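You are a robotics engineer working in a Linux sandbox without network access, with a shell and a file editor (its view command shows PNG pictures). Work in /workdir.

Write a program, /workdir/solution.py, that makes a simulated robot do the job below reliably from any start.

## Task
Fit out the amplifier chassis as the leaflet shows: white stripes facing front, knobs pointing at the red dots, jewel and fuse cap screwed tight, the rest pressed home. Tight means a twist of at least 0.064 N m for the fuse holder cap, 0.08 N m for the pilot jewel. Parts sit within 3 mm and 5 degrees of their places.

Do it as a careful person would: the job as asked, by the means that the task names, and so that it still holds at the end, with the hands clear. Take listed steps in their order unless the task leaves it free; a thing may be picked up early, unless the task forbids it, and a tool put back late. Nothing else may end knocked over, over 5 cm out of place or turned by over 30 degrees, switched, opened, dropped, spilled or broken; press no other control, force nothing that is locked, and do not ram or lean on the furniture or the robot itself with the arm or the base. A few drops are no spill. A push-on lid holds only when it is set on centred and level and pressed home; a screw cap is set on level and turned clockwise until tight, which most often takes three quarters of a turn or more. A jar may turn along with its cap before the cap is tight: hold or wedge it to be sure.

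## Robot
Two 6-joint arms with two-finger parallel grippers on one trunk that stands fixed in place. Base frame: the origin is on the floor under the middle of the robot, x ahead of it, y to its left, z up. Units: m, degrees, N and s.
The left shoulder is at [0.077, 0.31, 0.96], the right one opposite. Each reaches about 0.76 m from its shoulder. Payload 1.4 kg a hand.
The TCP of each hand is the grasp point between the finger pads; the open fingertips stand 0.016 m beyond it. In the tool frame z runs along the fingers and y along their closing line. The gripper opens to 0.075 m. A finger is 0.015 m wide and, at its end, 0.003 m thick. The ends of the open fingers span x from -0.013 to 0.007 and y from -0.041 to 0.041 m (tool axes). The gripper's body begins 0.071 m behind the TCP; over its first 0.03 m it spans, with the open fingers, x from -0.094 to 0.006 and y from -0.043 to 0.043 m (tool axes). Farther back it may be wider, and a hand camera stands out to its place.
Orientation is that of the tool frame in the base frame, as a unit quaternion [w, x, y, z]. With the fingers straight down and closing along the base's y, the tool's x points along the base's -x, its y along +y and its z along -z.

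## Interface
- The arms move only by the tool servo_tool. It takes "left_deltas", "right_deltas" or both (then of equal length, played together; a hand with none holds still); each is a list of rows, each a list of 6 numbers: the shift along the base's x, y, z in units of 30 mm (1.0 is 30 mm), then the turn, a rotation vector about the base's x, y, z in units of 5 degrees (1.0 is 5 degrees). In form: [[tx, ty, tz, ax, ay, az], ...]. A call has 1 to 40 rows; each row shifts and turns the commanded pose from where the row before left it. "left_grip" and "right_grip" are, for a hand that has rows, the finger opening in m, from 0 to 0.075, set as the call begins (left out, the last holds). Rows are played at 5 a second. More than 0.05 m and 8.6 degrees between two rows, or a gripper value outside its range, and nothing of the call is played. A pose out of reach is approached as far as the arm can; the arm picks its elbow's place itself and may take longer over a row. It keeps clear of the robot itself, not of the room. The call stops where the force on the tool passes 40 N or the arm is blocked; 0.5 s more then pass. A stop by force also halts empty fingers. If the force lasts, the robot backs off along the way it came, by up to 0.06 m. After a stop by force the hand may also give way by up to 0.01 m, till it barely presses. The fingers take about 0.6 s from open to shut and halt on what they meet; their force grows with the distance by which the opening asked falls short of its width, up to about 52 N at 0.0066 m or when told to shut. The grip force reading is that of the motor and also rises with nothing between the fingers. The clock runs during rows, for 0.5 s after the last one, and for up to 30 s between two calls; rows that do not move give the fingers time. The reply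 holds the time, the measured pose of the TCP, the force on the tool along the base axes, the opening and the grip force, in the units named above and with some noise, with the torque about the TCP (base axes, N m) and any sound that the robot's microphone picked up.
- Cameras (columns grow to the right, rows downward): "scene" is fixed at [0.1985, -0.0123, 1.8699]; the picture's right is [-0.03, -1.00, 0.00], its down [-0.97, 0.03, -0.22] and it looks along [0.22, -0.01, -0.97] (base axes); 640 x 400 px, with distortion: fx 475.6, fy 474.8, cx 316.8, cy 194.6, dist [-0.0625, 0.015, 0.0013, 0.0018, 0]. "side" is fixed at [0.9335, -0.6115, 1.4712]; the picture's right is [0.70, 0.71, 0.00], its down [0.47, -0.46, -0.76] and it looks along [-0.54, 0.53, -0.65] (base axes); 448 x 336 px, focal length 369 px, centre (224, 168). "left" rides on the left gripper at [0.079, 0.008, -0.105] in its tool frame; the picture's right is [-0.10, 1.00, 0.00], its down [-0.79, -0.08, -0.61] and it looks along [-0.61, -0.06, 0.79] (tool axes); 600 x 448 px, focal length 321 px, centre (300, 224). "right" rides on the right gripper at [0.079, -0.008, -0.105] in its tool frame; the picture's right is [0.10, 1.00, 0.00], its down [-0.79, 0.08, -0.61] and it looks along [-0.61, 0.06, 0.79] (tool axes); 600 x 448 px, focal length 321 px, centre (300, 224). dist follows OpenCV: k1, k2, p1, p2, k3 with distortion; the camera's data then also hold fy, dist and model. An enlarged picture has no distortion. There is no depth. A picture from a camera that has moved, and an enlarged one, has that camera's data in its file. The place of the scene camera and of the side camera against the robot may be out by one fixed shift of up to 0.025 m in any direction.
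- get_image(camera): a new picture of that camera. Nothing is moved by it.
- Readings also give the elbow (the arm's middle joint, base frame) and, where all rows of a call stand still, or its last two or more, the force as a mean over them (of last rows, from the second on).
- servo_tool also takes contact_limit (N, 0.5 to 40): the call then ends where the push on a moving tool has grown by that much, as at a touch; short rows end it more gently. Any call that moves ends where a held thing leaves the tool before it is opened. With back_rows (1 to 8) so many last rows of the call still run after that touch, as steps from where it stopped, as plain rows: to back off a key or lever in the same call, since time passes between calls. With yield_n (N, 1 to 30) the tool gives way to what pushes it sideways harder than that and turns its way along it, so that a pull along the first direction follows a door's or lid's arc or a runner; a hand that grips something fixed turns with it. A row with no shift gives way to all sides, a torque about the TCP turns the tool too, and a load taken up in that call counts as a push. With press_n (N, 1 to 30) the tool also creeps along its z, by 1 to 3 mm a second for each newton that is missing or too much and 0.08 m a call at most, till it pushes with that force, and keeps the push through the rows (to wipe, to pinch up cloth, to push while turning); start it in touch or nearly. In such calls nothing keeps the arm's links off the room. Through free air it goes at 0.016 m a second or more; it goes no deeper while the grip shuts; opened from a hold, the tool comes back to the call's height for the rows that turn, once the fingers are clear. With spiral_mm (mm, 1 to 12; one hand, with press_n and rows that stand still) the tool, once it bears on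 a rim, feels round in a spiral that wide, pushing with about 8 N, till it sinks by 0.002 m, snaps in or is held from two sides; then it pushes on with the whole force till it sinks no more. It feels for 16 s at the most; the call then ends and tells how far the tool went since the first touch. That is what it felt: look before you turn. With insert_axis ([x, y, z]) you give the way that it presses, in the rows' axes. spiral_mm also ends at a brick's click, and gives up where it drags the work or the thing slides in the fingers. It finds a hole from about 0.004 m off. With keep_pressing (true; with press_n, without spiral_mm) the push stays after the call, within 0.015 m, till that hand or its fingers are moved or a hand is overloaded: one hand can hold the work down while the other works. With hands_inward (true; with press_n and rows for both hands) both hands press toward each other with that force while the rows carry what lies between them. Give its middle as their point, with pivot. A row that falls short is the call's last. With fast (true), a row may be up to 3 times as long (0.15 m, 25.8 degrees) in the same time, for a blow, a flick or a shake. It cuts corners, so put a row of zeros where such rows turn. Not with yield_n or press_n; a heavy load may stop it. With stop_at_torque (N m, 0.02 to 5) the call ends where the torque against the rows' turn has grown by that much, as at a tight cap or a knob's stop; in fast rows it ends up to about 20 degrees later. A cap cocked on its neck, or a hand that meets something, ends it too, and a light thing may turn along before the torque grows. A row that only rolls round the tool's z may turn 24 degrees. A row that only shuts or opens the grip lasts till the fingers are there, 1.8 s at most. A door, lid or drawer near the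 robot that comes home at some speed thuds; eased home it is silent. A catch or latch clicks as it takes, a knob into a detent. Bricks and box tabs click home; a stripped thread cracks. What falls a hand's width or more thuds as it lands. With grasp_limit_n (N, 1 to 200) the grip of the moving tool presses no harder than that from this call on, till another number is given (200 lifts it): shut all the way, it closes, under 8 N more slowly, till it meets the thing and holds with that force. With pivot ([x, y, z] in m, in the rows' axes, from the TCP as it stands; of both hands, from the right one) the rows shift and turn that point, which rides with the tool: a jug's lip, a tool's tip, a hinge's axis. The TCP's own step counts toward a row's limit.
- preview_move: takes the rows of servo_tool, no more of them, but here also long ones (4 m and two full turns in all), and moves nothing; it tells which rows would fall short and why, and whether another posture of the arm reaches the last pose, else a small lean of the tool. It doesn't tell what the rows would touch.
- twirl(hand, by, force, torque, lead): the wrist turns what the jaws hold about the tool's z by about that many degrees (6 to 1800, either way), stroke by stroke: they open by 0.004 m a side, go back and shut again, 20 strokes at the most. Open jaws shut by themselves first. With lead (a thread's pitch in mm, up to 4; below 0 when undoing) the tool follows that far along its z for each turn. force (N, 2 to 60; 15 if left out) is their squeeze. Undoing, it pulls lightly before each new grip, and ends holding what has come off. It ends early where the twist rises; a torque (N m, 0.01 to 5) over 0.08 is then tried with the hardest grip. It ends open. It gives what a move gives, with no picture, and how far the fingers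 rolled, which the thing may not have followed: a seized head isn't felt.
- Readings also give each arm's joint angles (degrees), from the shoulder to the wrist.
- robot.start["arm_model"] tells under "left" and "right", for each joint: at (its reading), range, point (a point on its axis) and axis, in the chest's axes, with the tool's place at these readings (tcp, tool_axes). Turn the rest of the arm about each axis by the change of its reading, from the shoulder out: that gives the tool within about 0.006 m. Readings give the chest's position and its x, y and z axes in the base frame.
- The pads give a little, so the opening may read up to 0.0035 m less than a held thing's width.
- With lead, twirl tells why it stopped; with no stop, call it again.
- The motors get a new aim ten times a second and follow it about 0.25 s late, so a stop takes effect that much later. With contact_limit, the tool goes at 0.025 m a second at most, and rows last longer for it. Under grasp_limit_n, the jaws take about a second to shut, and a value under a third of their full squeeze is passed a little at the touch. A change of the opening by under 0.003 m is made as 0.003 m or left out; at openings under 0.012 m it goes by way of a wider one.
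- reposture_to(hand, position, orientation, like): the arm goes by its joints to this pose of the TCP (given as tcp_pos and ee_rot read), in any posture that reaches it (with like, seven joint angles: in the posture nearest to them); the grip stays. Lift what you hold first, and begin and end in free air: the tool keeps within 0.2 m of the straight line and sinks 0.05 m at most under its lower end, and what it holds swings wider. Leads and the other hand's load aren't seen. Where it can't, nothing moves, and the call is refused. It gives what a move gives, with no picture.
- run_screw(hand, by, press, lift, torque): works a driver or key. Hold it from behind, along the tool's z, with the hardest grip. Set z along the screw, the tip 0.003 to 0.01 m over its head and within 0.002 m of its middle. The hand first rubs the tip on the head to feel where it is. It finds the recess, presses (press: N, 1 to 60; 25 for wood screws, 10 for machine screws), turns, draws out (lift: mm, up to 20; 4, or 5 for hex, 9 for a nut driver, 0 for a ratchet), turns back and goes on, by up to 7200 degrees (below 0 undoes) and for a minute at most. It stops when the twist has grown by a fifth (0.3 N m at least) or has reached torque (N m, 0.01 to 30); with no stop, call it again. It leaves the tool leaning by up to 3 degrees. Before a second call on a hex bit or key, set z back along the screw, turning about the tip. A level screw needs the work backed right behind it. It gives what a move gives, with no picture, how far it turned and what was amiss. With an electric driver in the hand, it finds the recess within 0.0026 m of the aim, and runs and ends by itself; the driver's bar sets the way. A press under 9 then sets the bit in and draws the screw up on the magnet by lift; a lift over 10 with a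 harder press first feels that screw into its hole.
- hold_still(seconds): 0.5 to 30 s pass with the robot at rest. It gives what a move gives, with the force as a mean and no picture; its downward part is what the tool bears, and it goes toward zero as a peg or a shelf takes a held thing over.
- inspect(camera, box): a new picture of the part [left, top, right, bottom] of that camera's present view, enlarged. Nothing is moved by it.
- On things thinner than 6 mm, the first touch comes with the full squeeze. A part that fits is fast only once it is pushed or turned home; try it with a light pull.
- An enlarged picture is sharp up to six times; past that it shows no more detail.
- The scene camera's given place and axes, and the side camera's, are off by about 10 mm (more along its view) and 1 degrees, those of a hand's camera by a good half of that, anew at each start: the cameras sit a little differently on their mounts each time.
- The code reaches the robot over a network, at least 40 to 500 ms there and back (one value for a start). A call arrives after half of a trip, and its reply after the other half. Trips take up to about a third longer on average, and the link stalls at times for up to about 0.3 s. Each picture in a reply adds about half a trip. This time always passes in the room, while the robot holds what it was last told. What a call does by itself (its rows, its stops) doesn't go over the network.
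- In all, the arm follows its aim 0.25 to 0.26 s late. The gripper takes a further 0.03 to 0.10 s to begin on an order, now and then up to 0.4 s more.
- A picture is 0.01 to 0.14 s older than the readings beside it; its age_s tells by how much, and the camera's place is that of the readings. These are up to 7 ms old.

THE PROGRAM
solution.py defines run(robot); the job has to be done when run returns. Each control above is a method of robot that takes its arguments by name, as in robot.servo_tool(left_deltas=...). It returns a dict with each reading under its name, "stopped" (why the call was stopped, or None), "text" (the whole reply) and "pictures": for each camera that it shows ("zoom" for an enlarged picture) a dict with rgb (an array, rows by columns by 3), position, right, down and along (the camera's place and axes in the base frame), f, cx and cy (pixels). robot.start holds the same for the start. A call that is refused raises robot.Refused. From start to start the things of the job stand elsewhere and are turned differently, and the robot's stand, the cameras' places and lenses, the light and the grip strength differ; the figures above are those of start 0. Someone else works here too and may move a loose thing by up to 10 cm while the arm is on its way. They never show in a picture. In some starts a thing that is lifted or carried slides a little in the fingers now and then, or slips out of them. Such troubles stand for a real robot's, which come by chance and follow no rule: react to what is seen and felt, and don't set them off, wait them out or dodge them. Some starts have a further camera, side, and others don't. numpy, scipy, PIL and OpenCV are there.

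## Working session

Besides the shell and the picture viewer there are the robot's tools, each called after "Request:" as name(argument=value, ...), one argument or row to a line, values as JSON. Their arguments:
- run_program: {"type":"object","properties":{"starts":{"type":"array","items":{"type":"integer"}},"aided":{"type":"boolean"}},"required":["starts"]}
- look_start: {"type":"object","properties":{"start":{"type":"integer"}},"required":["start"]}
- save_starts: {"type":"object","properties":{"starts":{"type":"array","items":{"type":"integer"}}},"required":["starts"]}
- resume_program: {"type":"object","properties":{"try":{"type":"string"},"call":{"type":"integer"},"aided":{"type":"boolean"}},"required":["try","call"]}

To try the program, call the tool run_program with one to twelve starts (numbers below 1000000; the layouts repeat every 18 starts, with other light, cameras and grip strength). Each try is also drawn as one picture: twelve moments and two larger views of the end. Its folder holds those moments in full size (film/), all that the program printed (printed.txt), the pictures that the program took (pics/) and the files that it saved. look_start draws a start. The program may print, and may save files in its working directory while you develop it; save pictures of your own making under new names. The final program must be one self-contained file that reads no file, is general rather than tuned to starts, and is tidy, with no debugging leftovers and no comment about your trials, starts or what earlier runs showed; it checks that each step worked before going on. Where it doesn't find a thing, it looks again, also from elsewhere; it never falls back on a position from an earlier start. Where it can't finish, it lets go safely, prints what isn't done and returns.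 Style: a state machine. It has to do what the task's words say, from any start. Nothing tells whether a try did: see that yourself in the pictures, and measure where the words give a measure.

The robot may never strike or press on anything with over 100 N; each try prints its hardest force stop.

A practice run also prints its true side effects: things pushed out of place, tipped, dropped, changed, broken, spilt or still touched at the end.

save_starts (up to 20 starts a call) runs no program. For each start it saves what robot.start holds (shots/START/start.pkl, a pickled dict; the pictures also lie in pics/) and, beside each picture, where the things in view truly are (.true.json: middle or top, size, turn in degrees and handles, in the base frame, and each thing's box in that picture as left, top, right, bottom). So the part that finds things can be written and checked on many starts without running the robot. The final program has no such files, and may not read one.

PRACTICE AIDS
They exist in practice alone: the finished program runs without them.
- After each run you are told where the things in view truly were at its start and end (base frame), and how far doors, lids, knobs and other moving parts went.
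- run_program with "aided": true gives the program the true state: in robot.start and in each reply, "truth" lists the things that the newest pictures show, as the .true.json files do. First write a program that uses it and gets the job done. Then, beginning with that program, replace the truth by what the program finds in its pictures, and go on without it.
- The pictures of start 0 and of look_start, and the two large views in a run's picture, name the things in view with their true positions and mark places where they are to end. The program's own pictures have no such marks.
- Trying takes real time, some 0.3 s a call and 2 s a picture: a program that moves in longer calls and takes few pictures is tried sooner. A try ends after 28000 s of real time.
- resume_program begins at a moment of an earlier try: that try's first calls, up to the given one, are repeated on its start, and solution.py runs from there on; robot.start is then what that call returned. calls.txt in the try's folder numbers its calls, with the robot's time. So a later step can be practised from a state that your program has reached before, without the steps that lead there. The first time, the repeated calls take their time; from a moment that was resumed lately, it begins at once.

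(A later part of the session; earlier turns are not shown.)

```bash
cd /workdir && cat src/00_head.py src/10_kin.py src/20_view.py src/30_room.py
```

```text
"""Fit out the amplifier chassis in the order of the leaflet.

All poses are 4 x 4 matrices in the frame of the chassis: origin in the middle of its top plate,
x to the back, y to the left, z up. The lettering on the plate ties every camera, and through the
hand cameras both arms, to that frame. Lengths are in metres and angles in radians.
"""
import base64
import zlib
from dataclasses import dataclass, field

import cv2
import numpy as np
from scipy.optimize import least_squares

MM = 1e-3
DEG = np.pi / 180
UP = np.array([0.0, 0.0, 1.0])
SIDES = {"left": 1, "right": -1}


class Trouble(Exception):
    """A step did not work out; the state machine looks again and goes on from what it sees."""


def trace(*args):  #DEV
    pass  #DEV


# ---------------------------------------------------------------------------------------------
# Rigid motions
# ---------------------------------------------------------------------------------------------

def unit(v):
    return v / np.maximum(np.linalg.norm(v, axis=-1, keepdims=True), 1e-12)


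def wrap(angle):
    return (angle + np.pi) % (2 * np.pi) - np.pi


def rotation(vector):
    return cv2.Rodrigues(np.array(vector, float))[0]


def rotation_vector(matrix):
    skew = np.array([matrix[2, 1] - matrix[1, 2], matrix[0, 2] - matrix[2, 0], matrix[1, 0] - matrix[0, 1]]) / 2
    sine = np.linalg.norm(skew)
    return skew * np.arctan2(sine, (np.trace(matrix[:3, :3]) - 1) / 2) / max(sine, 1e-12)


def frame(axes=np.eye(3), origin=(0, 0, 0)):
    """Pose(s) from axes (as columns) and origin."""
    axes, origin = np.asarray(axes, float), np.asarray(origin, float)
    pose = np.zeros(np.broadcast_shapes(axes.shape[:-2], origin.shape[:-1]) + (4, 4))
    pose[..., :3, :3], pose[..., :3, 3], pose[..., 3, 3] = axes, origin, 1
    return pose


def turn(axis, angle):
    """Pose(s) of a turn about the axis with that index."""
    angle = np.asarray(angle, float)
    pose = np.tile(np.eye(4), angle.shape + (1, 1))
    i, j = (axis + 1) % 3, (axis + 2) % 3
    pose[..., i, i] = pose[..., j, j] = np.cos(angle)
    pose[..., j, i], pose[..., i, j] = np.sin(angle), -np.sin(angle)
    return pose


def shift(x=0.0, y=0.0, z=0.0):
    return frame(origin=np.stack(np.broadcast_arrays(x, y, z), -1))


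def nudge(six):
    """Pose from a shift and a rotation vector."""
    return frame(rotation(six[3:]), six[:3])


def invert(pose):
    axes = np.swapaxes(pose[..., :3, :3], -1, -2)
    return frame(axes, -(axes @ pose[..., :3, 3:])[..., 0])


def carry(pose, points):
    """Points given in the frame of the pose(s), in the outer frame."""
    points = np.asarray(points, float)
    moved = points @ np.swapaxes(pose[..., :3, :3], -1, -2)
    return moved + (pose[..., :3, 3] if points.ndim == 1 else pose[..., None, :3, 3])


def gap(start, end):
    """Shift and rotation vector, both in the outer axes, that lead from one pose to another."""
    return np.r_[end[:3, 3] - start[:3, 3], rotation_vector(end[:3, :3] @ start[:3, :3].T)]


def advance(pose, six):
    """The pose after a shift and a turn about its own origin, both in the outer axes."""
    return frame(rotation(six[3:]) @ pose[:3, :3], pose[:3, 3] + six[:3])


def heading(pose):
    return np.arctan2(pose[..., 1, 0], pose[..., 0, 0])


# ---------------------------------------------------------------------------------------------
# Kinematics of one arm, from the point where its first axis is level with the shoulder
# ---------------------------------------------------------------------------------------------

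SHOULDER, UPPER_ARM, WRIST, PALM, TCP_OFFSET = 0.02, 0.264, 0.074, 0.1663, 0.044
FOREARM, FOREARM_CRANK = np.hypot(0.245, 0.06), np.arctan2(0.06, 0.245)
# Joints: swivel, shoulder, elbow (0 = stretched), wrist pitch, wrist yaw, roll.
JOINT_LOW = np.array([-110, -40, 0, -88, -88, -118]) * DEG
JOINT_HIGH = np.array([110, 118, 161, 88, 88, 118]) * DEG
STIFFNESS = np.array([80, 80, 80, 10, 10, 10])
MOST_GIVE = np.array([8.5, 9, 8.5, 7.5, 7.5, 7.5]) * DEG


def link_frames(q):
    """Frames of the six links and of the tool for joint angles q."""
    swivel = turn(2, q[..., 0])
    upper = swivel @ shift(x=SHOULDER) @ turn(1, q[..., 1])
    fore = upper @ shift(z=UPPER_ARM) @ turn(1, q[..., 2])
    pitch = fore @ shift(z=FOREARM) @ turn(1, q[..., 3] + FOREARM_CRANK)
    yaw = pitch @ shift(z=WRIST) @ turn(0, -q[..., 4])
    roll = yaw @ turn(2, q[..., 5])
    return swivel, upper, fore, pitch, yaw, roll, roll @ shift(TCP_OFFSET, 0, PALM)


def forward(q):
    return link_frames(q)[-1]


def inverse(tool):
    """Joint angles (elbow up) for tool poses; the elbow angle is below 0 where they are too far."""
    x, z = tool[..., :3, 0], tool[..., :3, 2]
    centre = tool[..., :3, 3] - PALM * z - TCP_OFFSET * x
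    swivel = np.arctan2(centre[..., 1], centre[..., 0])
    out = np.stack([np.cos(swivel), np.sin(swivel), 0 * swivel], -1)
    dip = np.arctan2(-z[..., 2], (z * out).sum(-1))
    yaw = np.arcsin(np.clip(out[..., 0] * z[..., 1] - out[..., 1] * z[..., 0], -1, 1))
    reach = np.hypot(centre[..., 0], centre[..., 1]) - WRIST * np.cos(dip) - SHOULDER
    height = centre[..., 2] + WRIST * np.sin(dip)
    cosine = (reach ** 2 + height ** 2 - UPPER_ARM ** 2 - FOREARM ** 2) / (2 * UPPER_ARM * FOREARM)
    elbow = np.where(cosine > 1, 1 - cosine, np.arccos(np.clip(cosine, -1, 1)))
    shoulder = np.arctan2(reach, height) - np.arctan2(FOREARM * np.sin(elbow), UPPER_ARM + FOREARM * np.cos(elbow))
    pitch = wrap(dip + np.pi / 2 - shoulder - elbow - FOREARM_CRANK)
    level = -out * np.sin(dip)[..., None] - UP * np.cos(dip)[..., None]
    roll = np.arctan2((np.cross(level, x) * z).sum(-1), (level * x).sum(-1))
    return np.stack([swivel, shoulder, elbow, pitch, yaw, roll], -1)


def jacobian(q):
    """The tool's shift and turn (rows) for a turn of each joint (columns)."""
    *links, tool = link_frames(q)
    axes = [links[0][..., :3, 2], *[link[..., :3, 1] for link in links[1:4]], -links[4][..., :3, 0], links[5][..., :3, 2]]
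    return np.stack([np.concatenate([np.cross(axis, (tool - link)[..., :3, 3]), axis], -1)
                     for axis, link in zip(axes, links)], -1)


def joint_room(q):
    """The least angle between the joints and their limits; a nearly stretched elbow counts as one."""
    room = np.minimum(q - JOINT_LOW, JOINT_HIGH - q)
    room[..., 2] = np.minimum((q[..., 2] - 8 * DEG) / 2, room[..., 2])
    room[..., 4] -= 8 * DEG
    return room.min(-1)


def gravity_torques(q):
    """Rough torque of the links' weight on each joint, in N m."""
    links = link_frames(q)
    weights = [(1, 13.0, (0, 0, 0.13)), (2, 10.0, (0, 0, 0.125)), (3, 4.4, (0, 0, 0.037)),
               (4, 4.0, (0, 0, 0.02)), (5, 6.4, (0.004, 0, 0.07))]
    axes = [links[0][..., :3, 2], *[link[..., :3, 1] for link in links[1:4]], -links[4][..., :3, 0], links[5][..., :3, 2]]
    torques = np.zeros(q.shape)
    for link, weight, centre in weights:
        at = carry(links[link], centre)
        for joint in range(1, link + 1):
            lever = at - links[joint][..., :3, 3]
            torques[..., joint] += weight * (lever[..., 0] * axes[joint][..., 1] - lever[..., 1] * axes[joint][..., 0])
    return torques


class ArmModel:
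    """How the true arm differs from its readings, fitted to sightings of the chassis.

    The 30 numbers: the arm's base, the joints' zeros, the camera's mount, the joints' give under
    the arm's weight and their play under it.
    """
    MEAN = np.r_[np.zeros(18), np.array([0, .07, 0, .3, .25, 0, 0, 0, 0, .04, .07, .14]) * DEG]
    SPREAD = np.r_[.04, .04, .03, np.array([1.2, 1.2, 2.5, 1.2, 1, 1, 1.5, 2, 2]) * DEG, .003, .003, .005,
                   np.array([.5, .5, .5, .001, .03, .05, .15, .2, .001, .001, .001, .001, .03, .04, .05]) * DEG]
    BACKLASH = np.array([.095, 0, 0, 0, .03, .02]) * DEG

    def __init__(self, base, mount):
        self.nominal_base, self.nominal_mount = base, mount
        self.values = self.MEAN.copy()
        self.sightings = []

    @property
    def base(self):
        return self.nominal_base @ nudge(self.values[:6])

    @property
    def mount(self):
        return self.nominal_mount @ nudge(self.values[12:18])

    def joint_error(self, torques):
        return self.values[6:12] + self.values[18:24] * torques + self.values[24:] * np.tanh(torques / .05)

    def tool(self, q, lag=0.0):
        """True tool pose at the motor angles q, the links lagging by `lag` within their backlash."""
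        return self.base @ forward(q - lag + self.joint_error(gravity_torques(q)))

    def motor_angles(self, tool, exact=True):
        q = inverse(invert(self.base) @ tool)
        rough = q - self.values[6:12]
        return q - self.joint_error(gravity_torques(rough)) if exact else rough

    def learn(self, q, lag, camera, covariance):
        """Takes in a true pose of the hand camera, with its covariance in the camera's own axes."""
        noise = np.diag(np.r_[[.3 * MM] * 3, [.05 * DEG] * 3] ** 2)
        weight = np.linalg.cholesky(np.linalg.inv(covariance + noise)).T
        self.sightings.append((q - lag, gravity_torques(q), invert(camera), weight))
        angles, torques, seen, weights = map(np.array, zip(*self.sightings[:16], *self.sightings[16:][-50:]))

        def misfit(scaled):
            self.values = self.MEAN + scaled * self.SPREAD
            off = seen @ self.base @ forward(angles + self.joint_error(torques)) @ self.mount
            six = np.c_[off[:, :3, 3], (off[:, [2, 0, 1], [1, 2, 0]] - off[:, [1, 2, 0], [2, 0, 1]]) / 2]
            errors = (weights @ six[..., None]).ravel()
            return np.r_[errors / (1 + (errors / 3) ** 2) ** .25, scaled]

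        misfit(least_squares(misfit, (self.values - self.MEAN) / self.SPREAD, max_nfev=12, ftol=1e-3).x)


# ---------------------------------------------------------------------------------------------
# Pictures, and where they were taken from
# ---------------------------------------------------------------------------------------------

@dataclass
class View:
    """A pinhole picture. The pose's axes are the picture's right, its down and its line of sight."""
    rgb: np.ndarray
    focal: float
    centre: np.ndarray
    pose: np.ndarray

    @classmethod
    def of(cls, picture):
        axes = np.array([picture["right"], picture["down"], picture["along"]], float).T
        left, _, right = np.linalg.svd(axes)
        return cls(picture["rgb"], picture["f"], np.array([picture["cx"], picture["cy"]]) - .5,
                   frame(left @ right, picture["position"]))

    def at(self, pose):
        return View(self.rgb, self.focal, self.centre, pose)

    @property
    def size(self):
        return np.array(self.rgb.shape[1::-1])

    @property
    def eye(self):
        return self.pose[:3, 3]

    @property
    def matrix(self):
        """The 3 x 4 projection matrix."""
        lens = np.array([[self.focal, 0, self.centre[0]], [0, self.focal, self.centre[1]], [0, 0, 1]])
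        return lens @ invert(self.pose)[:3]

    def depth(self, points):
        return (np.asarray(points) - self.eye) @ self.pose[:3, 2]

    def project(self, points):
        local = (np.asarray(points) - self.eye) @ self.pose[:3, :3]
        return local[..., :2] / np.maximum(local[..., 2:], 1e-3) * self.focal + self.centre

    def shows(self, pixels, border=0):
        return ((pixels >= border) & (pixels <= self.size - 1 - border)).all(-1)

    def on_level(self, pixels, height):
        """Where the rays through these pixels meet the level plane at that height."""
        flat = (np.asarray(pixels, float) - self.centre) / self.focal
        rays = flat @ self.pose[:3, :2].T + self.pose[:3, 2]
        return self.eye + rays * (height - self.eye[2]) / rays[..., 2:]

    def homography(self, other):
        """Maps this view's pixels to those of another one that is taken from the same place."""
        return other.matrix[:, :3] @ np.linalg.inv(self.matrix[:, :3])


def top_view(eye, height, low, high, resolution):
    """An empty view from `eye` that maps a level rectangle to scale, x up and y to the left."""
    pose = frame([[0, -1, 0], [-1, 0, 0], [0, 0, -1]], eye)
    size = np.ceil((np.array(high) - low)[::-1] * resolution).astype(int)
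    centre = (np.array(high) - eye[:2])[::-1] * resolution
    return View(np.zeros((size[1], size[0], 3), np.uint8), resolution * (eye[2] - height), centre, pose)


def stitch(target, tiles):
    """Fills a view from others that are taken from the same place; what none shows stays black."""
    for tile in tiles:
        mapping, size = target.homography(tile), tuple(target.size)
        picture = cv2.warpPerspective(tile.rgb, mapping, size, flags=cv2.WARP_INVERSE_MAP | cv2.INTER_CUBIC,
                                      borderMode=cv2.BORDER_REPLICATE)
        shown = cv2.warpPerspective(np.ones(tile.rgb.shape[:2], np.uint8), mapping, size,
                                    flags=cv2.WARP_INVERSE_MAP | cv2.INTER_NEAREST) > 0
        target.rgb[shown] = np.maximum(picture[shown], 1)
    return target


# The lettering and the dial dots on the top plate: one bit a pixel, 4 pixels a millimetre.
LETTERING = """
@@LETTERING@@
"""


class Lettering:
    """Finds where a picture was taken from by the lettering on the chassis."""
    TO_PLATE = np.array([[0, -.25 * MM, 99.875 * MM], [-.25 * MM, 0, 179.875 * MM], [0, 0, 0], [0, 0, 1]])
    DOT = 28

    def __init__(self):
        bits = np.frombuffer(zlib.decompress(base64.b64decode(LETTERING)), np.uint8)
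        ink = np.unpackbits(bits).reshape(800, 1440)
        self.ink = ink.astype(np.float32)
        self.patches = []
        for x, y, w, h, _ in cv2.connectedComponentsWithStats(cv2.dilate(ink, np.ones((3, 13), np.uint8)))[2][1:]:
            if w < 40:
                self.patches.append((x + (w - self.DOT) // 2, y + (h - self.DOT) // 2, self.DOT, self.DOT))
            else:
                count = round(w / 55)
                self.patches += [(x + i * w // count, y - 4, w // count, h + 8) for i in range(count)]
        self.points = np.array([self.TO_PLATE[:3] @ [x + w / 2 - .5, y + h / 2 - .5, 1] for x, y, w, h in self.patches])

    def guesses(self, view, span, rolls, scales):
        """Poses near the view's own at which the lettering as a whole lines up, the best first."""
        shrink = min(1.0, 600 * view.depth((-.03, 0, 0)) / view.focal)
        grey = cv2.resize(view.rgb[..., 1], None, fx=shrink, fy=shrink, interpolation=cv2.INTER_AREA).astype(np.float32)
        paper = cv2.morphologyEx(grey, cv2.MORPH_CLOSE, np.ones((4, 4), np.uint8))
        ground = cv2.erode(paper, np.ones((7, 7), np.uint8))
        marks = np.minimum((paper - grey) / (paper + 30), .25) * (ground > .7 * paper) * (ground > 60)
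        marks = cv2.GaussianBlur(marks, (0, 0), 1.5)
        marks -= cv2.GaussianBlur(marks, (0, 0), 6)
        focal, soft = view.focal * shrink, cv2.GaussianBlur(self.ink, (0, 0), 3)
        rim, found = int(span * focal), []
        canvas = np.array([[shrink, 0, rim + (shrink - 1) / 2], [0, shrink, rim + (shrink - 1) / 2], [0, 0, 1]])
        for roll in rolls:
            for scale in scales:
                pose = shift(*(scale - 1) * view.eye) @ turn(2, roll) @ view.pose
                model = cv2.warpPerspective(soft, canvas @ view.at(pose).matrix @ self.TO_PLATE,
                                            (grey.shape[1] + 2 * rim, grey.shape[0] + 2 * rim))
                model = cv2.GaussianBlur(model, (0, 0), 1.2)
                score = cv2.matchTemplate(model, marks, cv2.TM_CCORR) / np.sqrt((model ** 2).sum() + 1e-6)
                for _ in range(3):
                    _, best, _, (u, v) = cv2.minMaxLoc(score)
                    cv2.circle(score, (u, v), 6, 0, -1)
                    middle = view.at(pose).project((-.03, 0, 0))
                    rays = unit(np.c_[(middle + np.array([[0, 0], [rim - u, rim - v]]) / shrink - view.centre) / view.focal, [1, 1]])
                    found.append((best, pose @ frame(rotation(np.cross(rays[1], rays[0])))))
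        return [pose for _, pose in sorted(found, key=lambda item: -item[0])]

    def match(self, view, grey, radius, least):
        """Points of the plate and their pixels, sought within `radius` quarter millimetres."""
        mapping = view.matrix @ self.TO_PLATE
        points, pixels = [], []
        for point, (x, y, w, h) in zip(self.points, self.patches):
            corners = np.array([[x, y, 1], [x + w, y, 1], [x, y + h, 1], [x + w, y + h, 1]]) @ mapping.T
            if corners[:, 2].min() < .02 or (w == self.DOT and radius > 16):
                continue
            corners = corners[:, :2] / corners[:, 2:]
            if not view.shows(corners).all():
                continue
            steps = np.array([(corners[1] - corners[0]) / w, (corners[2] - corners[0]) / h])
            blur = np.maximum(.8 * np.sqrt(np.diag(np.linalg.inv(steps @ steps.T))), .8)
            if blur.max() > (6 if w == self.DOT else 9):
                continue
            model = cv2.GaussianBlur(self.ink[y - 16:y + h + 16, x - 16:x + w + 16], (0, 0), blur[0], sigmaY=blur[1])
            window = cv2.warpPerspective(grey, mapping @ [[1, 0, x - radius], [0, 1, y - radius], [0, 0, 1.0]],
                                         (w + 2 * radius, h + 2 * radius), flags=cv2.WARP_INVERSE_MAP | cv2.INTER_CUBIC,
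                                         borderMode=cv2.BORDER_REPLICATE)
            score = cv2.matchTemplate(window, -model[16:-16, 16:-16], cv2.TM_CCOEFF_NORMED)
            _, best, _, (u, v) = cv2.minMaxLoc(score)
            if best > least and 0 < u < 2 * radius and 0 < v < 2 * radius:
                off = np.array([u + peak_offset(score[v, u - 1:u + 2]), v + peak_offset(score[v - 1:v + 2, u])]) - radius
                points.append(point)
                pixels.append(view.project(point + self.TO_PLATE[:3, :2] @ off))
        return np.array(points), np.array(pixels)

    def refine(self, view, spread, wide=True):
        """The view's true pose, its covariance in the camera's axes and the number of marks seen.

        `spread` tells how far the view's own pose may be off, as a distance and an angle.
        """
        grey = view.rgb[..., 1].astype(np.float32)
        spread, six = np.repeat(spread, 3), np.zeros(6)
        rounds = [(36, 3, .5), (20, 2, .6), (10, .7, .7), (6, .4, .8)]
        for radius, tolerance, least in rounds[0 if wide else 1:]:
            points, pixels = self.match(view.at(view.pose @ nudge(six)), grey, radius, least)
            if len(points) < 4:
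                return None

            def misfit(six):
                errors = (view.at(view.pose @ nudge(six)).project(points) - pixels).ravel() / tolerance
                return np.r_[np.sign(errors) * np.sqrt(np.log1p(errors ** 2)), six / spread]

            fit = least_squares(misfit, six, x_scale=[.2, .2, .2, 1, 1, 1], max_nfev=25, ftol=1e-4)
            six = fit.x
        agreeing = int((np.abs(fit.fun[:-6]).reshape(-1, 2).max(1) < 1.2).sum())
        if agreeing < max(4, .7 * len(points)):
            return None
        return view.pose @ nudge(six), np.linalg.inv(fit.jac.T @ fit.jac), agreeing

    def locate(self, view, span, rolls, scales, spread):
        """As refine, for a view whose pose may be off by the angle `span`."""
        for pose in self.guesses(view, span, rolls, scales)[:10]:
            found = self.refine(view.at(pose), spread)
            if found and found[2] >= 24:
                return found
        return None


def peak_offset(three):
    """Where the parabola through three scores peaks, from the middle one."""
    return .5 * (three[0] - three[2]) / min(three[0] - 2 * three[1] + three[2], -1e-9)


# ---------------------------------------------------------------------------------------------
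# What stands in the arms' way
# ---------------------------------------------------------------------------------------------

TABLE, TRAY = -58 * MM, -42 * MM


@dataclass
class Solid:
    """A box, widened all round its own z by a radius; a cylinder is such a box without width."""
    pose: np.ndarray
    half: np.ndarray
    radius: float = 0.0

    @classmethod
    def box(cls, low, high, pose=np.eye(4)):
        low, high = np.array(low) * MM, np.array(high) * MM
        return cls(pose @ shift(*(low + high) / 2), (high - low) / 2)

    @classmethod
    def cylinder(cls, pose, radius, foot, top):
        return cls(pose @ shift(z=(foot + top) / 2), np.array([0, 0, (top - foot) / 2]), radius)

    def moved(self, motion):
        return Solid(motion @ self.pose, self.half, self.radius)

    def distance(self, points):
        x, y, z = np.moveaxis(np.abs((points - self.pose[:3, 3]) @ self.pose[:3, :3]) - self.half, -1, 0)
        side = np.hypot(np.maximum(x, 0), np.maximum(y, 0)) + np.minimum(np.maximum(x, y), 0) - self.radius
        return np.hypot(np.maximum(side, 0), np.maximum(z, 0)) + np.minimum(np.maximum(side, z), 0)

    def bounds(self):
        axes = np.abs(self.pose[:3, :3])
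        reach = axes @ self.half + self.radius * np.hypot(axes[:, 0], axes[:, 1])
        return self.pose[:3, 3] - reach, self.pose[:3, 3] + reach


def clearance(balls, solids, horizon=.02):
    """The least distance, up to the horizon, between each set of balls (x, y, z, radius) and the solids."""
    least = np.minimum(balls[..., 2] - balls[..., 3] - TABLE, horizon).ravel()
    flat = balls.reshape(-1, 4)
    if len(flat):
        low, high = (flat[:, :3] - flat[:, 3:] - horizon).T.copy(), (flat[:, :3] + flat[:, 3:] + horizon).T.copy()
        lowest, highest = low.min(1), high.max(1)
        for solid in solids:
            start, end = solid.bounds()
            if (lowest < end).all() and (highest > start).all():
                near = np.flatnonzero((low[2] < end[2]) & (low[1] < end[1]) & (high[1] > start[1])
                                      & (low[0] < end[0]) & (high[0] > start[0]))
                least[near] = np.minimum(least[near], solid.distance(flat[near, :3]) - flat[near, 3])
    return least.reshape(balls.shape[:-1]).min(-1, initial=horizon)


def carry_balls(poses, balls):
    centres = carry(poses, balls[:, :3])
    return np.concatenate([centres, np.broadcast_to(balls[:, 3:], centres.shape[:-1] + (1,))], -1)


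# Balls that fill a finger (y from its pad outwards) and the rest of the hand, in the tool's frame.
FINGER = MM * np.array([(x, radius, z, radius) for z, radius, row in [
    (14.5, 1.5, (5.5, 1, -3.5)), (11, 2, (5, -7)), (7, 2.5, (4.5, -3, -10)), (-1, 3.5, (3.5, -7, -17)),
    (-11, 5, (2, -12, -25)), (-23, 7, (0, -17, -34)), (-38, 11, (-4, -26, -48)), (-55, 14, (-7, -32, -57, -82)),
] for x in row])
BODY = MM * np.array([(x, y, -73, 19) for x in (-9, -34, -59, -83) for y in (-26, 0, 26)] + [
    (-44, 0, -105, 35), (-44, 0, -135, 35), (-44, 0, -166, 44), (5, 0, -122, 15), (30, 0, -125, 15),
    (56, 0, -128, 15), (88, 0, -128, 26), (80, 0, -112, 21)])


def hand_balls(opening):
    finger = FINGER + (0, opening / 2, 0, 0)
    return np.vstack([finger, finger * (1, -1, 1, 1), BODY])


def arm_balls(base, q):
    """Balls along the upper arm, the forearm and the wrist."""
    _, upper, fore, pitch, *_ = link_frames(q)
    rows = [(upper, (0, .09, .18), .06), (fore, (0, .06, .12, .18), .055), (pitch, (0, .06), .05)]
    return np.concatenate([carry_balls(base @ link, np.array([(0, 0, z, radius) for z in heights]))
                           for link, heights, radius in rows], -2)


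# The chassis: where its sockets are, how high they stand and how wide they are.
OCTAL_SOCKETS = [(60, 50), (60, -12), (60, -74), (-12, 125)]
NOVAL_SOCKETS = [(-2, 20), (-2, -43), (-2, -106)]
SHAFTS = [(-62, -12), (-62, -74), (-62, -136)]
PILOT, FUSE_HOLDER = (-62, 75), (-68, 150)
CHASSIS = [
    Solid.box((-100, -180, -58), (100, 180, 0)),
    Solid.box((27, 93, 0), (97, 173, 62)),
    Solid.box((33, -174, 0), (91, -117, 50)),
    Solid.box((128, -215, -58), (300, 215, 0)),
    Solid.box((0, -215, 0), (100, 215, 400), shift(.128, 0, TABLE) @ turn(1, 15 * DEG)),
] + [Solid.cylinder(shift(x * MM, y * MM), radius * MM, 0, height * MM) for places, radius, height in [
    (OCTAL_SOCKETS, 17, 12.5), (NOVAL_SOCKETS, 11.2, 9), (SHAFTS, 4, 14), ([PILOT], 8, 10), ([FUSE_HOLDER], 7, 10),
] for x, y in places]
```

```bash
cd /workdir && cat src/50_robot.py
```

```text
# ---------------------------------------------------------------------------------------------
# The robot: cameras and arms in the frame of the chassis
# ---------------------------------------------------------------------------------------------

class Camera:
    """Takes enlarged pictures of places."""

    def __init__(self, robot, name):
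        picture = robot.start["pictures"][name]
        self.robot, self.name = robot, name
        self.whole, self.distortion = View.of(picture), picture.get("dist", (0, 0))[:2]

    def place(self, read=None):
        """The camera's true pose, given the one that came with its latest picture."""
        raise NotImplementedError

    def outline(self):
        """The camera's whole view from where it is now, without a new picture."""
        return self.whole.at(self.place())

    def raw_pixels(self, points):
        view = self.outline()
        flat = np.clip((view.project(points) - view.centre) / view.focal, -1.5, 1.5)
        square = (flat ** 2).sum(-1, keepdims=True)
        return view.centre + view.focal * flat * (1 + self.distortion[0] * square + self.distortion[1] * square ** 2)

    def take(self, middle, zoom):
        half = self.whole.size / zoom / 2
        middle = np.clip(middle, half, self.whole.size - half)
        box = [round(float(edge), 2) for edge in (*(middle - half), *(middle + half))]
        view = View.of(self.robot.inspect(camera=self.name, box=box)["pictures"]["zoom"])
        return view.at(self.place(view.pose))

    def shoot(self, points, most=6.0):
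        """One picture of these points, as large as it can be."""
        pixels = np.clip(self.raw_pixels(points), 0, self.whole.size)
        low, high = pixels.min(0), pixels.max(0)
        return self.take((low + high) / 2, np.clip((self.whole.size / (high - low + 6)).min(), 1.05, most))

    def map(self, height, low, high, resolution):
        """A top view of a level rectangle, pieced together from as many pictures as it takes."""
        view = self.outline()
        grid = np.stack(np.meshgrid(*np.linspace(low, high, 40).T, height), -1).reshape(-1, 3)
        zoom = np.clip(resolution * np.median(view.depth(grid)) / view.focal, 1.05, 6)
        pixels = self.raw_pixels(grid)
        pixels, step = pixels[view.shows(pixels)], .9 * view.size / zoom
        tiles = []
        if len(pixels):
            count = np.ceil((np.ptp(pixels, axis=0) + 1) / step)
            corner = (pixels.min(0) + pixels.max(0) - count * step) / 2
            tiles = [self.take(corner + (cell + .5) * step, zoom) for cell in np.unique((pixels - corner) // step, axis=0)]
        return stitch(top_view(tiles[0].eye if tiles else view.eye, height, low, high, resolution), tiles)


class FixedCamera(Camera):
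    """A camera in the room."""

    def __init__(self, robot, name, base):
        super().__init__(robot, name)
        self.pose = base @ self.whole.pose

    def place(self, read=None):
        return self.pose

    def register(self, lettering):
        """Finds the camera's true pose by the lettering; tells whether that worked."""
        ahead = carry(self.pose @ invert(self.whole.pose), (.58, 0, 0))[:2]
        view = self.map(0, ahead - (.2, .42), ahead + (.2, .42), 1200)
        found = lettering.locate(view, .26, np.arange(-15, 16, 3) * DEG, [1], (.03, .03))
        if found:
            self.pose = found[0] @ invert(view.pose) @ self.pose
            view = self.map(0, (-.1, -.17), (.05, .17), 2400)
            found = lettering.refine(view, (.05, .05), False)
        if found:
            self.pose = found[0] @ invert(view.pose) @ self.pose
        return bool(found)


class HandCamera(Camera):
    def __init__(self, robot, arm):
        super().__init__(robot, arm.side)
        self.arm = arm

    def place(self, read=None):
        if read is not None:
            self.arm.track(read @ invert(self.arm.model.nominal_mount))
        return self.arm.tool @ self.arm.model.mount


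class Arm:
    """One arm with its gripper and its camera, moved and read in true poses."""
    ROW = np.array([.03] * 3 + [5 * DEG] * 3)
    OPEN = .075

    def __init__(self, robot, side, base):
        self.robot, self.side = robot, side
        self.origin = shift(.06, .3 * SIDES[side], .96)
        self.camera = HandCamera(robot, self)
        self.q, self.lag, self.opening = None, np.zeros(6), self.OPEN
        self.aim = self.read(robot.start)
        self.model = ArmModel(base @ self.origin, invert(self.aim) @ self.camera.whole.pose)

    def read(self, reply):
        w, *axis = reply[self.side + "_ee_rot"]
        angle = 2 * np.arctan2(np.linalg.norm(axis), w)
        reading = frame(rotation(unit(np.array(axis)) * angle), reply[self.side + "_tcp_pos"])
        self.width, self.force = reply[self.side + "_grip_width"], np.array(reply[self.side + "_ft_force"])
        self.track(reading)
        return reading

    def track(self, reading):
        q = inverse(invert(self.origin) @ reading)
        if self.q is not None:
            self.lag = np.clip(self.lag + q - self.q, -ArmModel.BACKLASH, ArmModel.BACKLASH)
        self.q, self.reading = q, reading

    @property
    def tool(self):
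        return self.model.tool(self.q, self.lag)

    def call(self, control, **arguments):
        reply = getattr(self.robot, control)(**arguments)
        reading = self.read(reply)
        if reply["stopped"] or control != "servo_tool":
            self.aim = reading
        return reply

    def play(self, steps, grip=None, **options):
        """Plays steps of the aim, given in the robot's axes; tells why they were cut short, if so."""
        if grip is not None:
            self.opening = options[self.side + "_grip"] = float(np.clip(grip, 0, self.OPEN))
        for first in range(0, len(steps), 40):
            rows = np.array(steps[first:first + 40])
            for row in rows:
                self.aim = advance(self.aim, row)
            self.reply = self.call("servo_tool", **{self.side + "_deltas": (rows / self.ROW).tolist()}, **options)
            if self.reply["stopped"]:
                return self.reply["stopped"]
        return None

    def steps_through(self, angles, start=None):
        """Steps of the aim through these motor angles."""
        aims = [self.aim if start is None else start, *(self.origin @ forward(np.asarray(angles)))]
        steps = []
        for before, after in zip(aims, aims[1:]):
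            step = gap(before, after)
            count = int(max(np.linalg.norm(step[:3]) / .048, np.linalg.norm(step[3:]) / (8.4 * DEG))) + 1
            steps += [step / count] * count
        return steps

    def follow(self, waypoints, pace=1.0, **options):
        """Moves through motor angles along straight lines between them, easing in and out."""
        angles = np.array([self.q, *waypoints])
        fine = np.concatenate([np.linspace(a, b, 12, endpoint=False) for a, b in zip(angles, angles[1:])] + [angles[-1:]])
        tools = forward(fine)
        lengths = [max(np.linalg.norm(step[:3]) / .036, np.linalg.norm(step[3:]) / (7 * DEG), 1e-6)
                   for step in map(gap, tools, tools[1:])]
        along = np.r_[0, np.cumsum(lengths)]
        speeds = np.ones(int(along[-1] / pace) + 2)
        speeds[[0, -1]] = .5
        stations = np.cumsum(speeds) / speeds.sum() * along[-1]
        rows = np.stack([np.interp(stations, along, joint) for joint in fine.T], -1)
        return self.play(self.steps_through(rows), **options)

    @property
    def slack(self):
        """How far the joints rest off their aim."""
        return inverse(invert(self.origin) @ self.aim) - self.q

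    def glide(self, tool, speed=.06, **options):
        """Moves along a straight line to a true pose."""
        start = self.tool
        whole = gap(start, tool)
        count = int(max(np.linalg.norm(whole[:3]), .25 * np.linalg.norm(whole[3:])) / (.2 * speed)) + 1
        tools = np.array([advance(start, whole * (i + 1) / count) for i in range(count)])
        return self.play(self.steps_through(self.model.motor_angles(tools)), **options)

    def step(self, motion, gain=.8, rows=1, **options):
        """Shifts the aim by a small motion of the true pose, keeping what the joints' friction holds back."""
        change = self.model.motor_angles(advance(self.tool, gain * motion)) - self.model.motor_angles(self.tool)
        return self.play(self.steps_through(self.q + self.slack + np.linspace(0, change, rows + 1)[1:]), **options)

    def settle(self, tool, tolerance=.6 * MM, tries=5, upright=2.0):
        """Shifts the aim till the tool rests at a true pose; tells how far it is still off."""
        for attempt in range(tries + 1):
            off = gap(self.tool, tool)
            error = max(np.hypot(*off[:2]), abs(off[2]) / upright, .04 * np.linalg.norm(off[3:]))
            if error < tolerance or attempt == tries:
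                trace("settle", attempt, (off[:3] / MM).round(1), (off[3:] / DEG).round(1))  #DEV
                return error
            self.step(off)

    def give(self, q, force, point):
        """How far the aim has to lie beyond the motor angles q for the hand to press with forces at a point."""
        axes, lever = self.model.base[:3, :3], point - self.model.tool(q)[:3, 3]
        return np.concatenate([force @ axes, np.cross(lever, force) @ axes], -1) @ jacobian(q) / STIFFNESS

    def thrust(self, q, force, point):
        """The most upright push with that downward part which the soft joints can give, if any."""
        lean = np.stack(np.meshgrid(*[np.linspace(-1, 1, 41)] * 2), -1).reshape(-1, 2)
        forces = force * np.c_[lean, -np.ones(len(lean))]
        give = self.give(q, forces, point)
        able = (np.abs(give) < MOST_GIVE).all(1) & (np.linalg.norm(forces, axis=1) < 35) & (joint_room(q + give) > -3 * DEG)
        return forces[able][np.argmin(np.linalg.norm(lean[able], axis=1))] if able.any() else None

    def press(self, q, force, point, rest=1):
        return self.play(self.steps_through([q + self.give(q, np.array(force, float), point)]) + [np.zeros(6)] * rest)

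    def balls(self, q, load=None):
        """Balls that fill the hand, what it holds and the arm at these motor angles."""
        hand = hand_balls(self.opening if load is None else self.width)
        held = carry_balls(self.model.tool(q), hand if load is None else np.vstack([hand, load]))
        return np.concatenate([held, arm_balls(self.model.base, q)], -2)

    def route(self, goal, solids, load=None):
        """Waypoints to motor angles that keep clear of the solids, with as little rise as will do."""
        def raised(q, rise):
            return np.clip(q + np.array([0, -1, 0, .6, 0, 0]) * rise * DEG, JOINT_LOW + 2 * DEG, JOINT_HIGH - 2 * DEG)

        ends = np.array([self.q, goal])
        tight = clearance(self.balls(ends, load), solids)
        rises = (0, 4, 8, 13, 19, 26, 35)
        for first, second in sorted(((a, b) for a in rises for b in rises), key=lambda pair: sum(pair) + max(pair)):
            corners = np.array([self.q, raised(self.q, first), raised(goal, second), goal])
            path = np.concatenate([np.linspace(a, b, 2 + int(np.abs(b - a).max() / (1.5 * DEG)))
                                   for a, b in zip(corners, corners[1:])])
            balls = self.balls(path, load)
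            away = np.linalg.norm(balls[:, None, 0, :3] - balls[[0, -1], 0, :3], axis=-1)
            if (clearance(balls, solids) >= np.minimum((tight + .15 * away).min(1) - 1.5 * MM, .015)).all():
                return corners[1:]
        return None

    def outlooks(self, target, distances, solids, count=4000):
        """Motor angles at which the camera has the target beside the fingers, and its poses there."""
        low, high = (-np.pi, 0, -np.pi, 12 * DEG, distances[0]), (np.pi, 70 * DEG, np.pi, 24 * DEG, distances[1])
        yaw, pitch, roll, tilt, distance = np.random.default_rng(0).uniform(low, high, (count, 5)).T
        axes = turn(2, yaw) @ turn(1, np.pi - pitch) @ turn(2, roll)
        cameras = axes @ self.model.mount @ turn(0, tilt)
        eyes = target - cameras[:, :3, 2] * distance[:, None]
        q = self.model.motor_angles(shift(*(eyes - cameras[:, :3, 3]).T) @ axes)
        able = joint_room(q) > 8 * DEG
        able[able] = clearance(self.balls(q[able]), solids, .04) > .035
        return q[able], eyes[able]

    def grip(self, opening, rows=1, **options):
        return self.play([np.zeros(6)] * rows, opening, **options)

    def sight(self, lettering, view, spread=(.004, .015), wide=False):
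        """Corrects the arm's model by the lettering in a picture that its camera has just taken."""
        found = lettering.refine(view, spread, wide)
        if found and found[2] >= 10:
            self.model.learn(self.q, self.lag, *found[:2])
        return found
```

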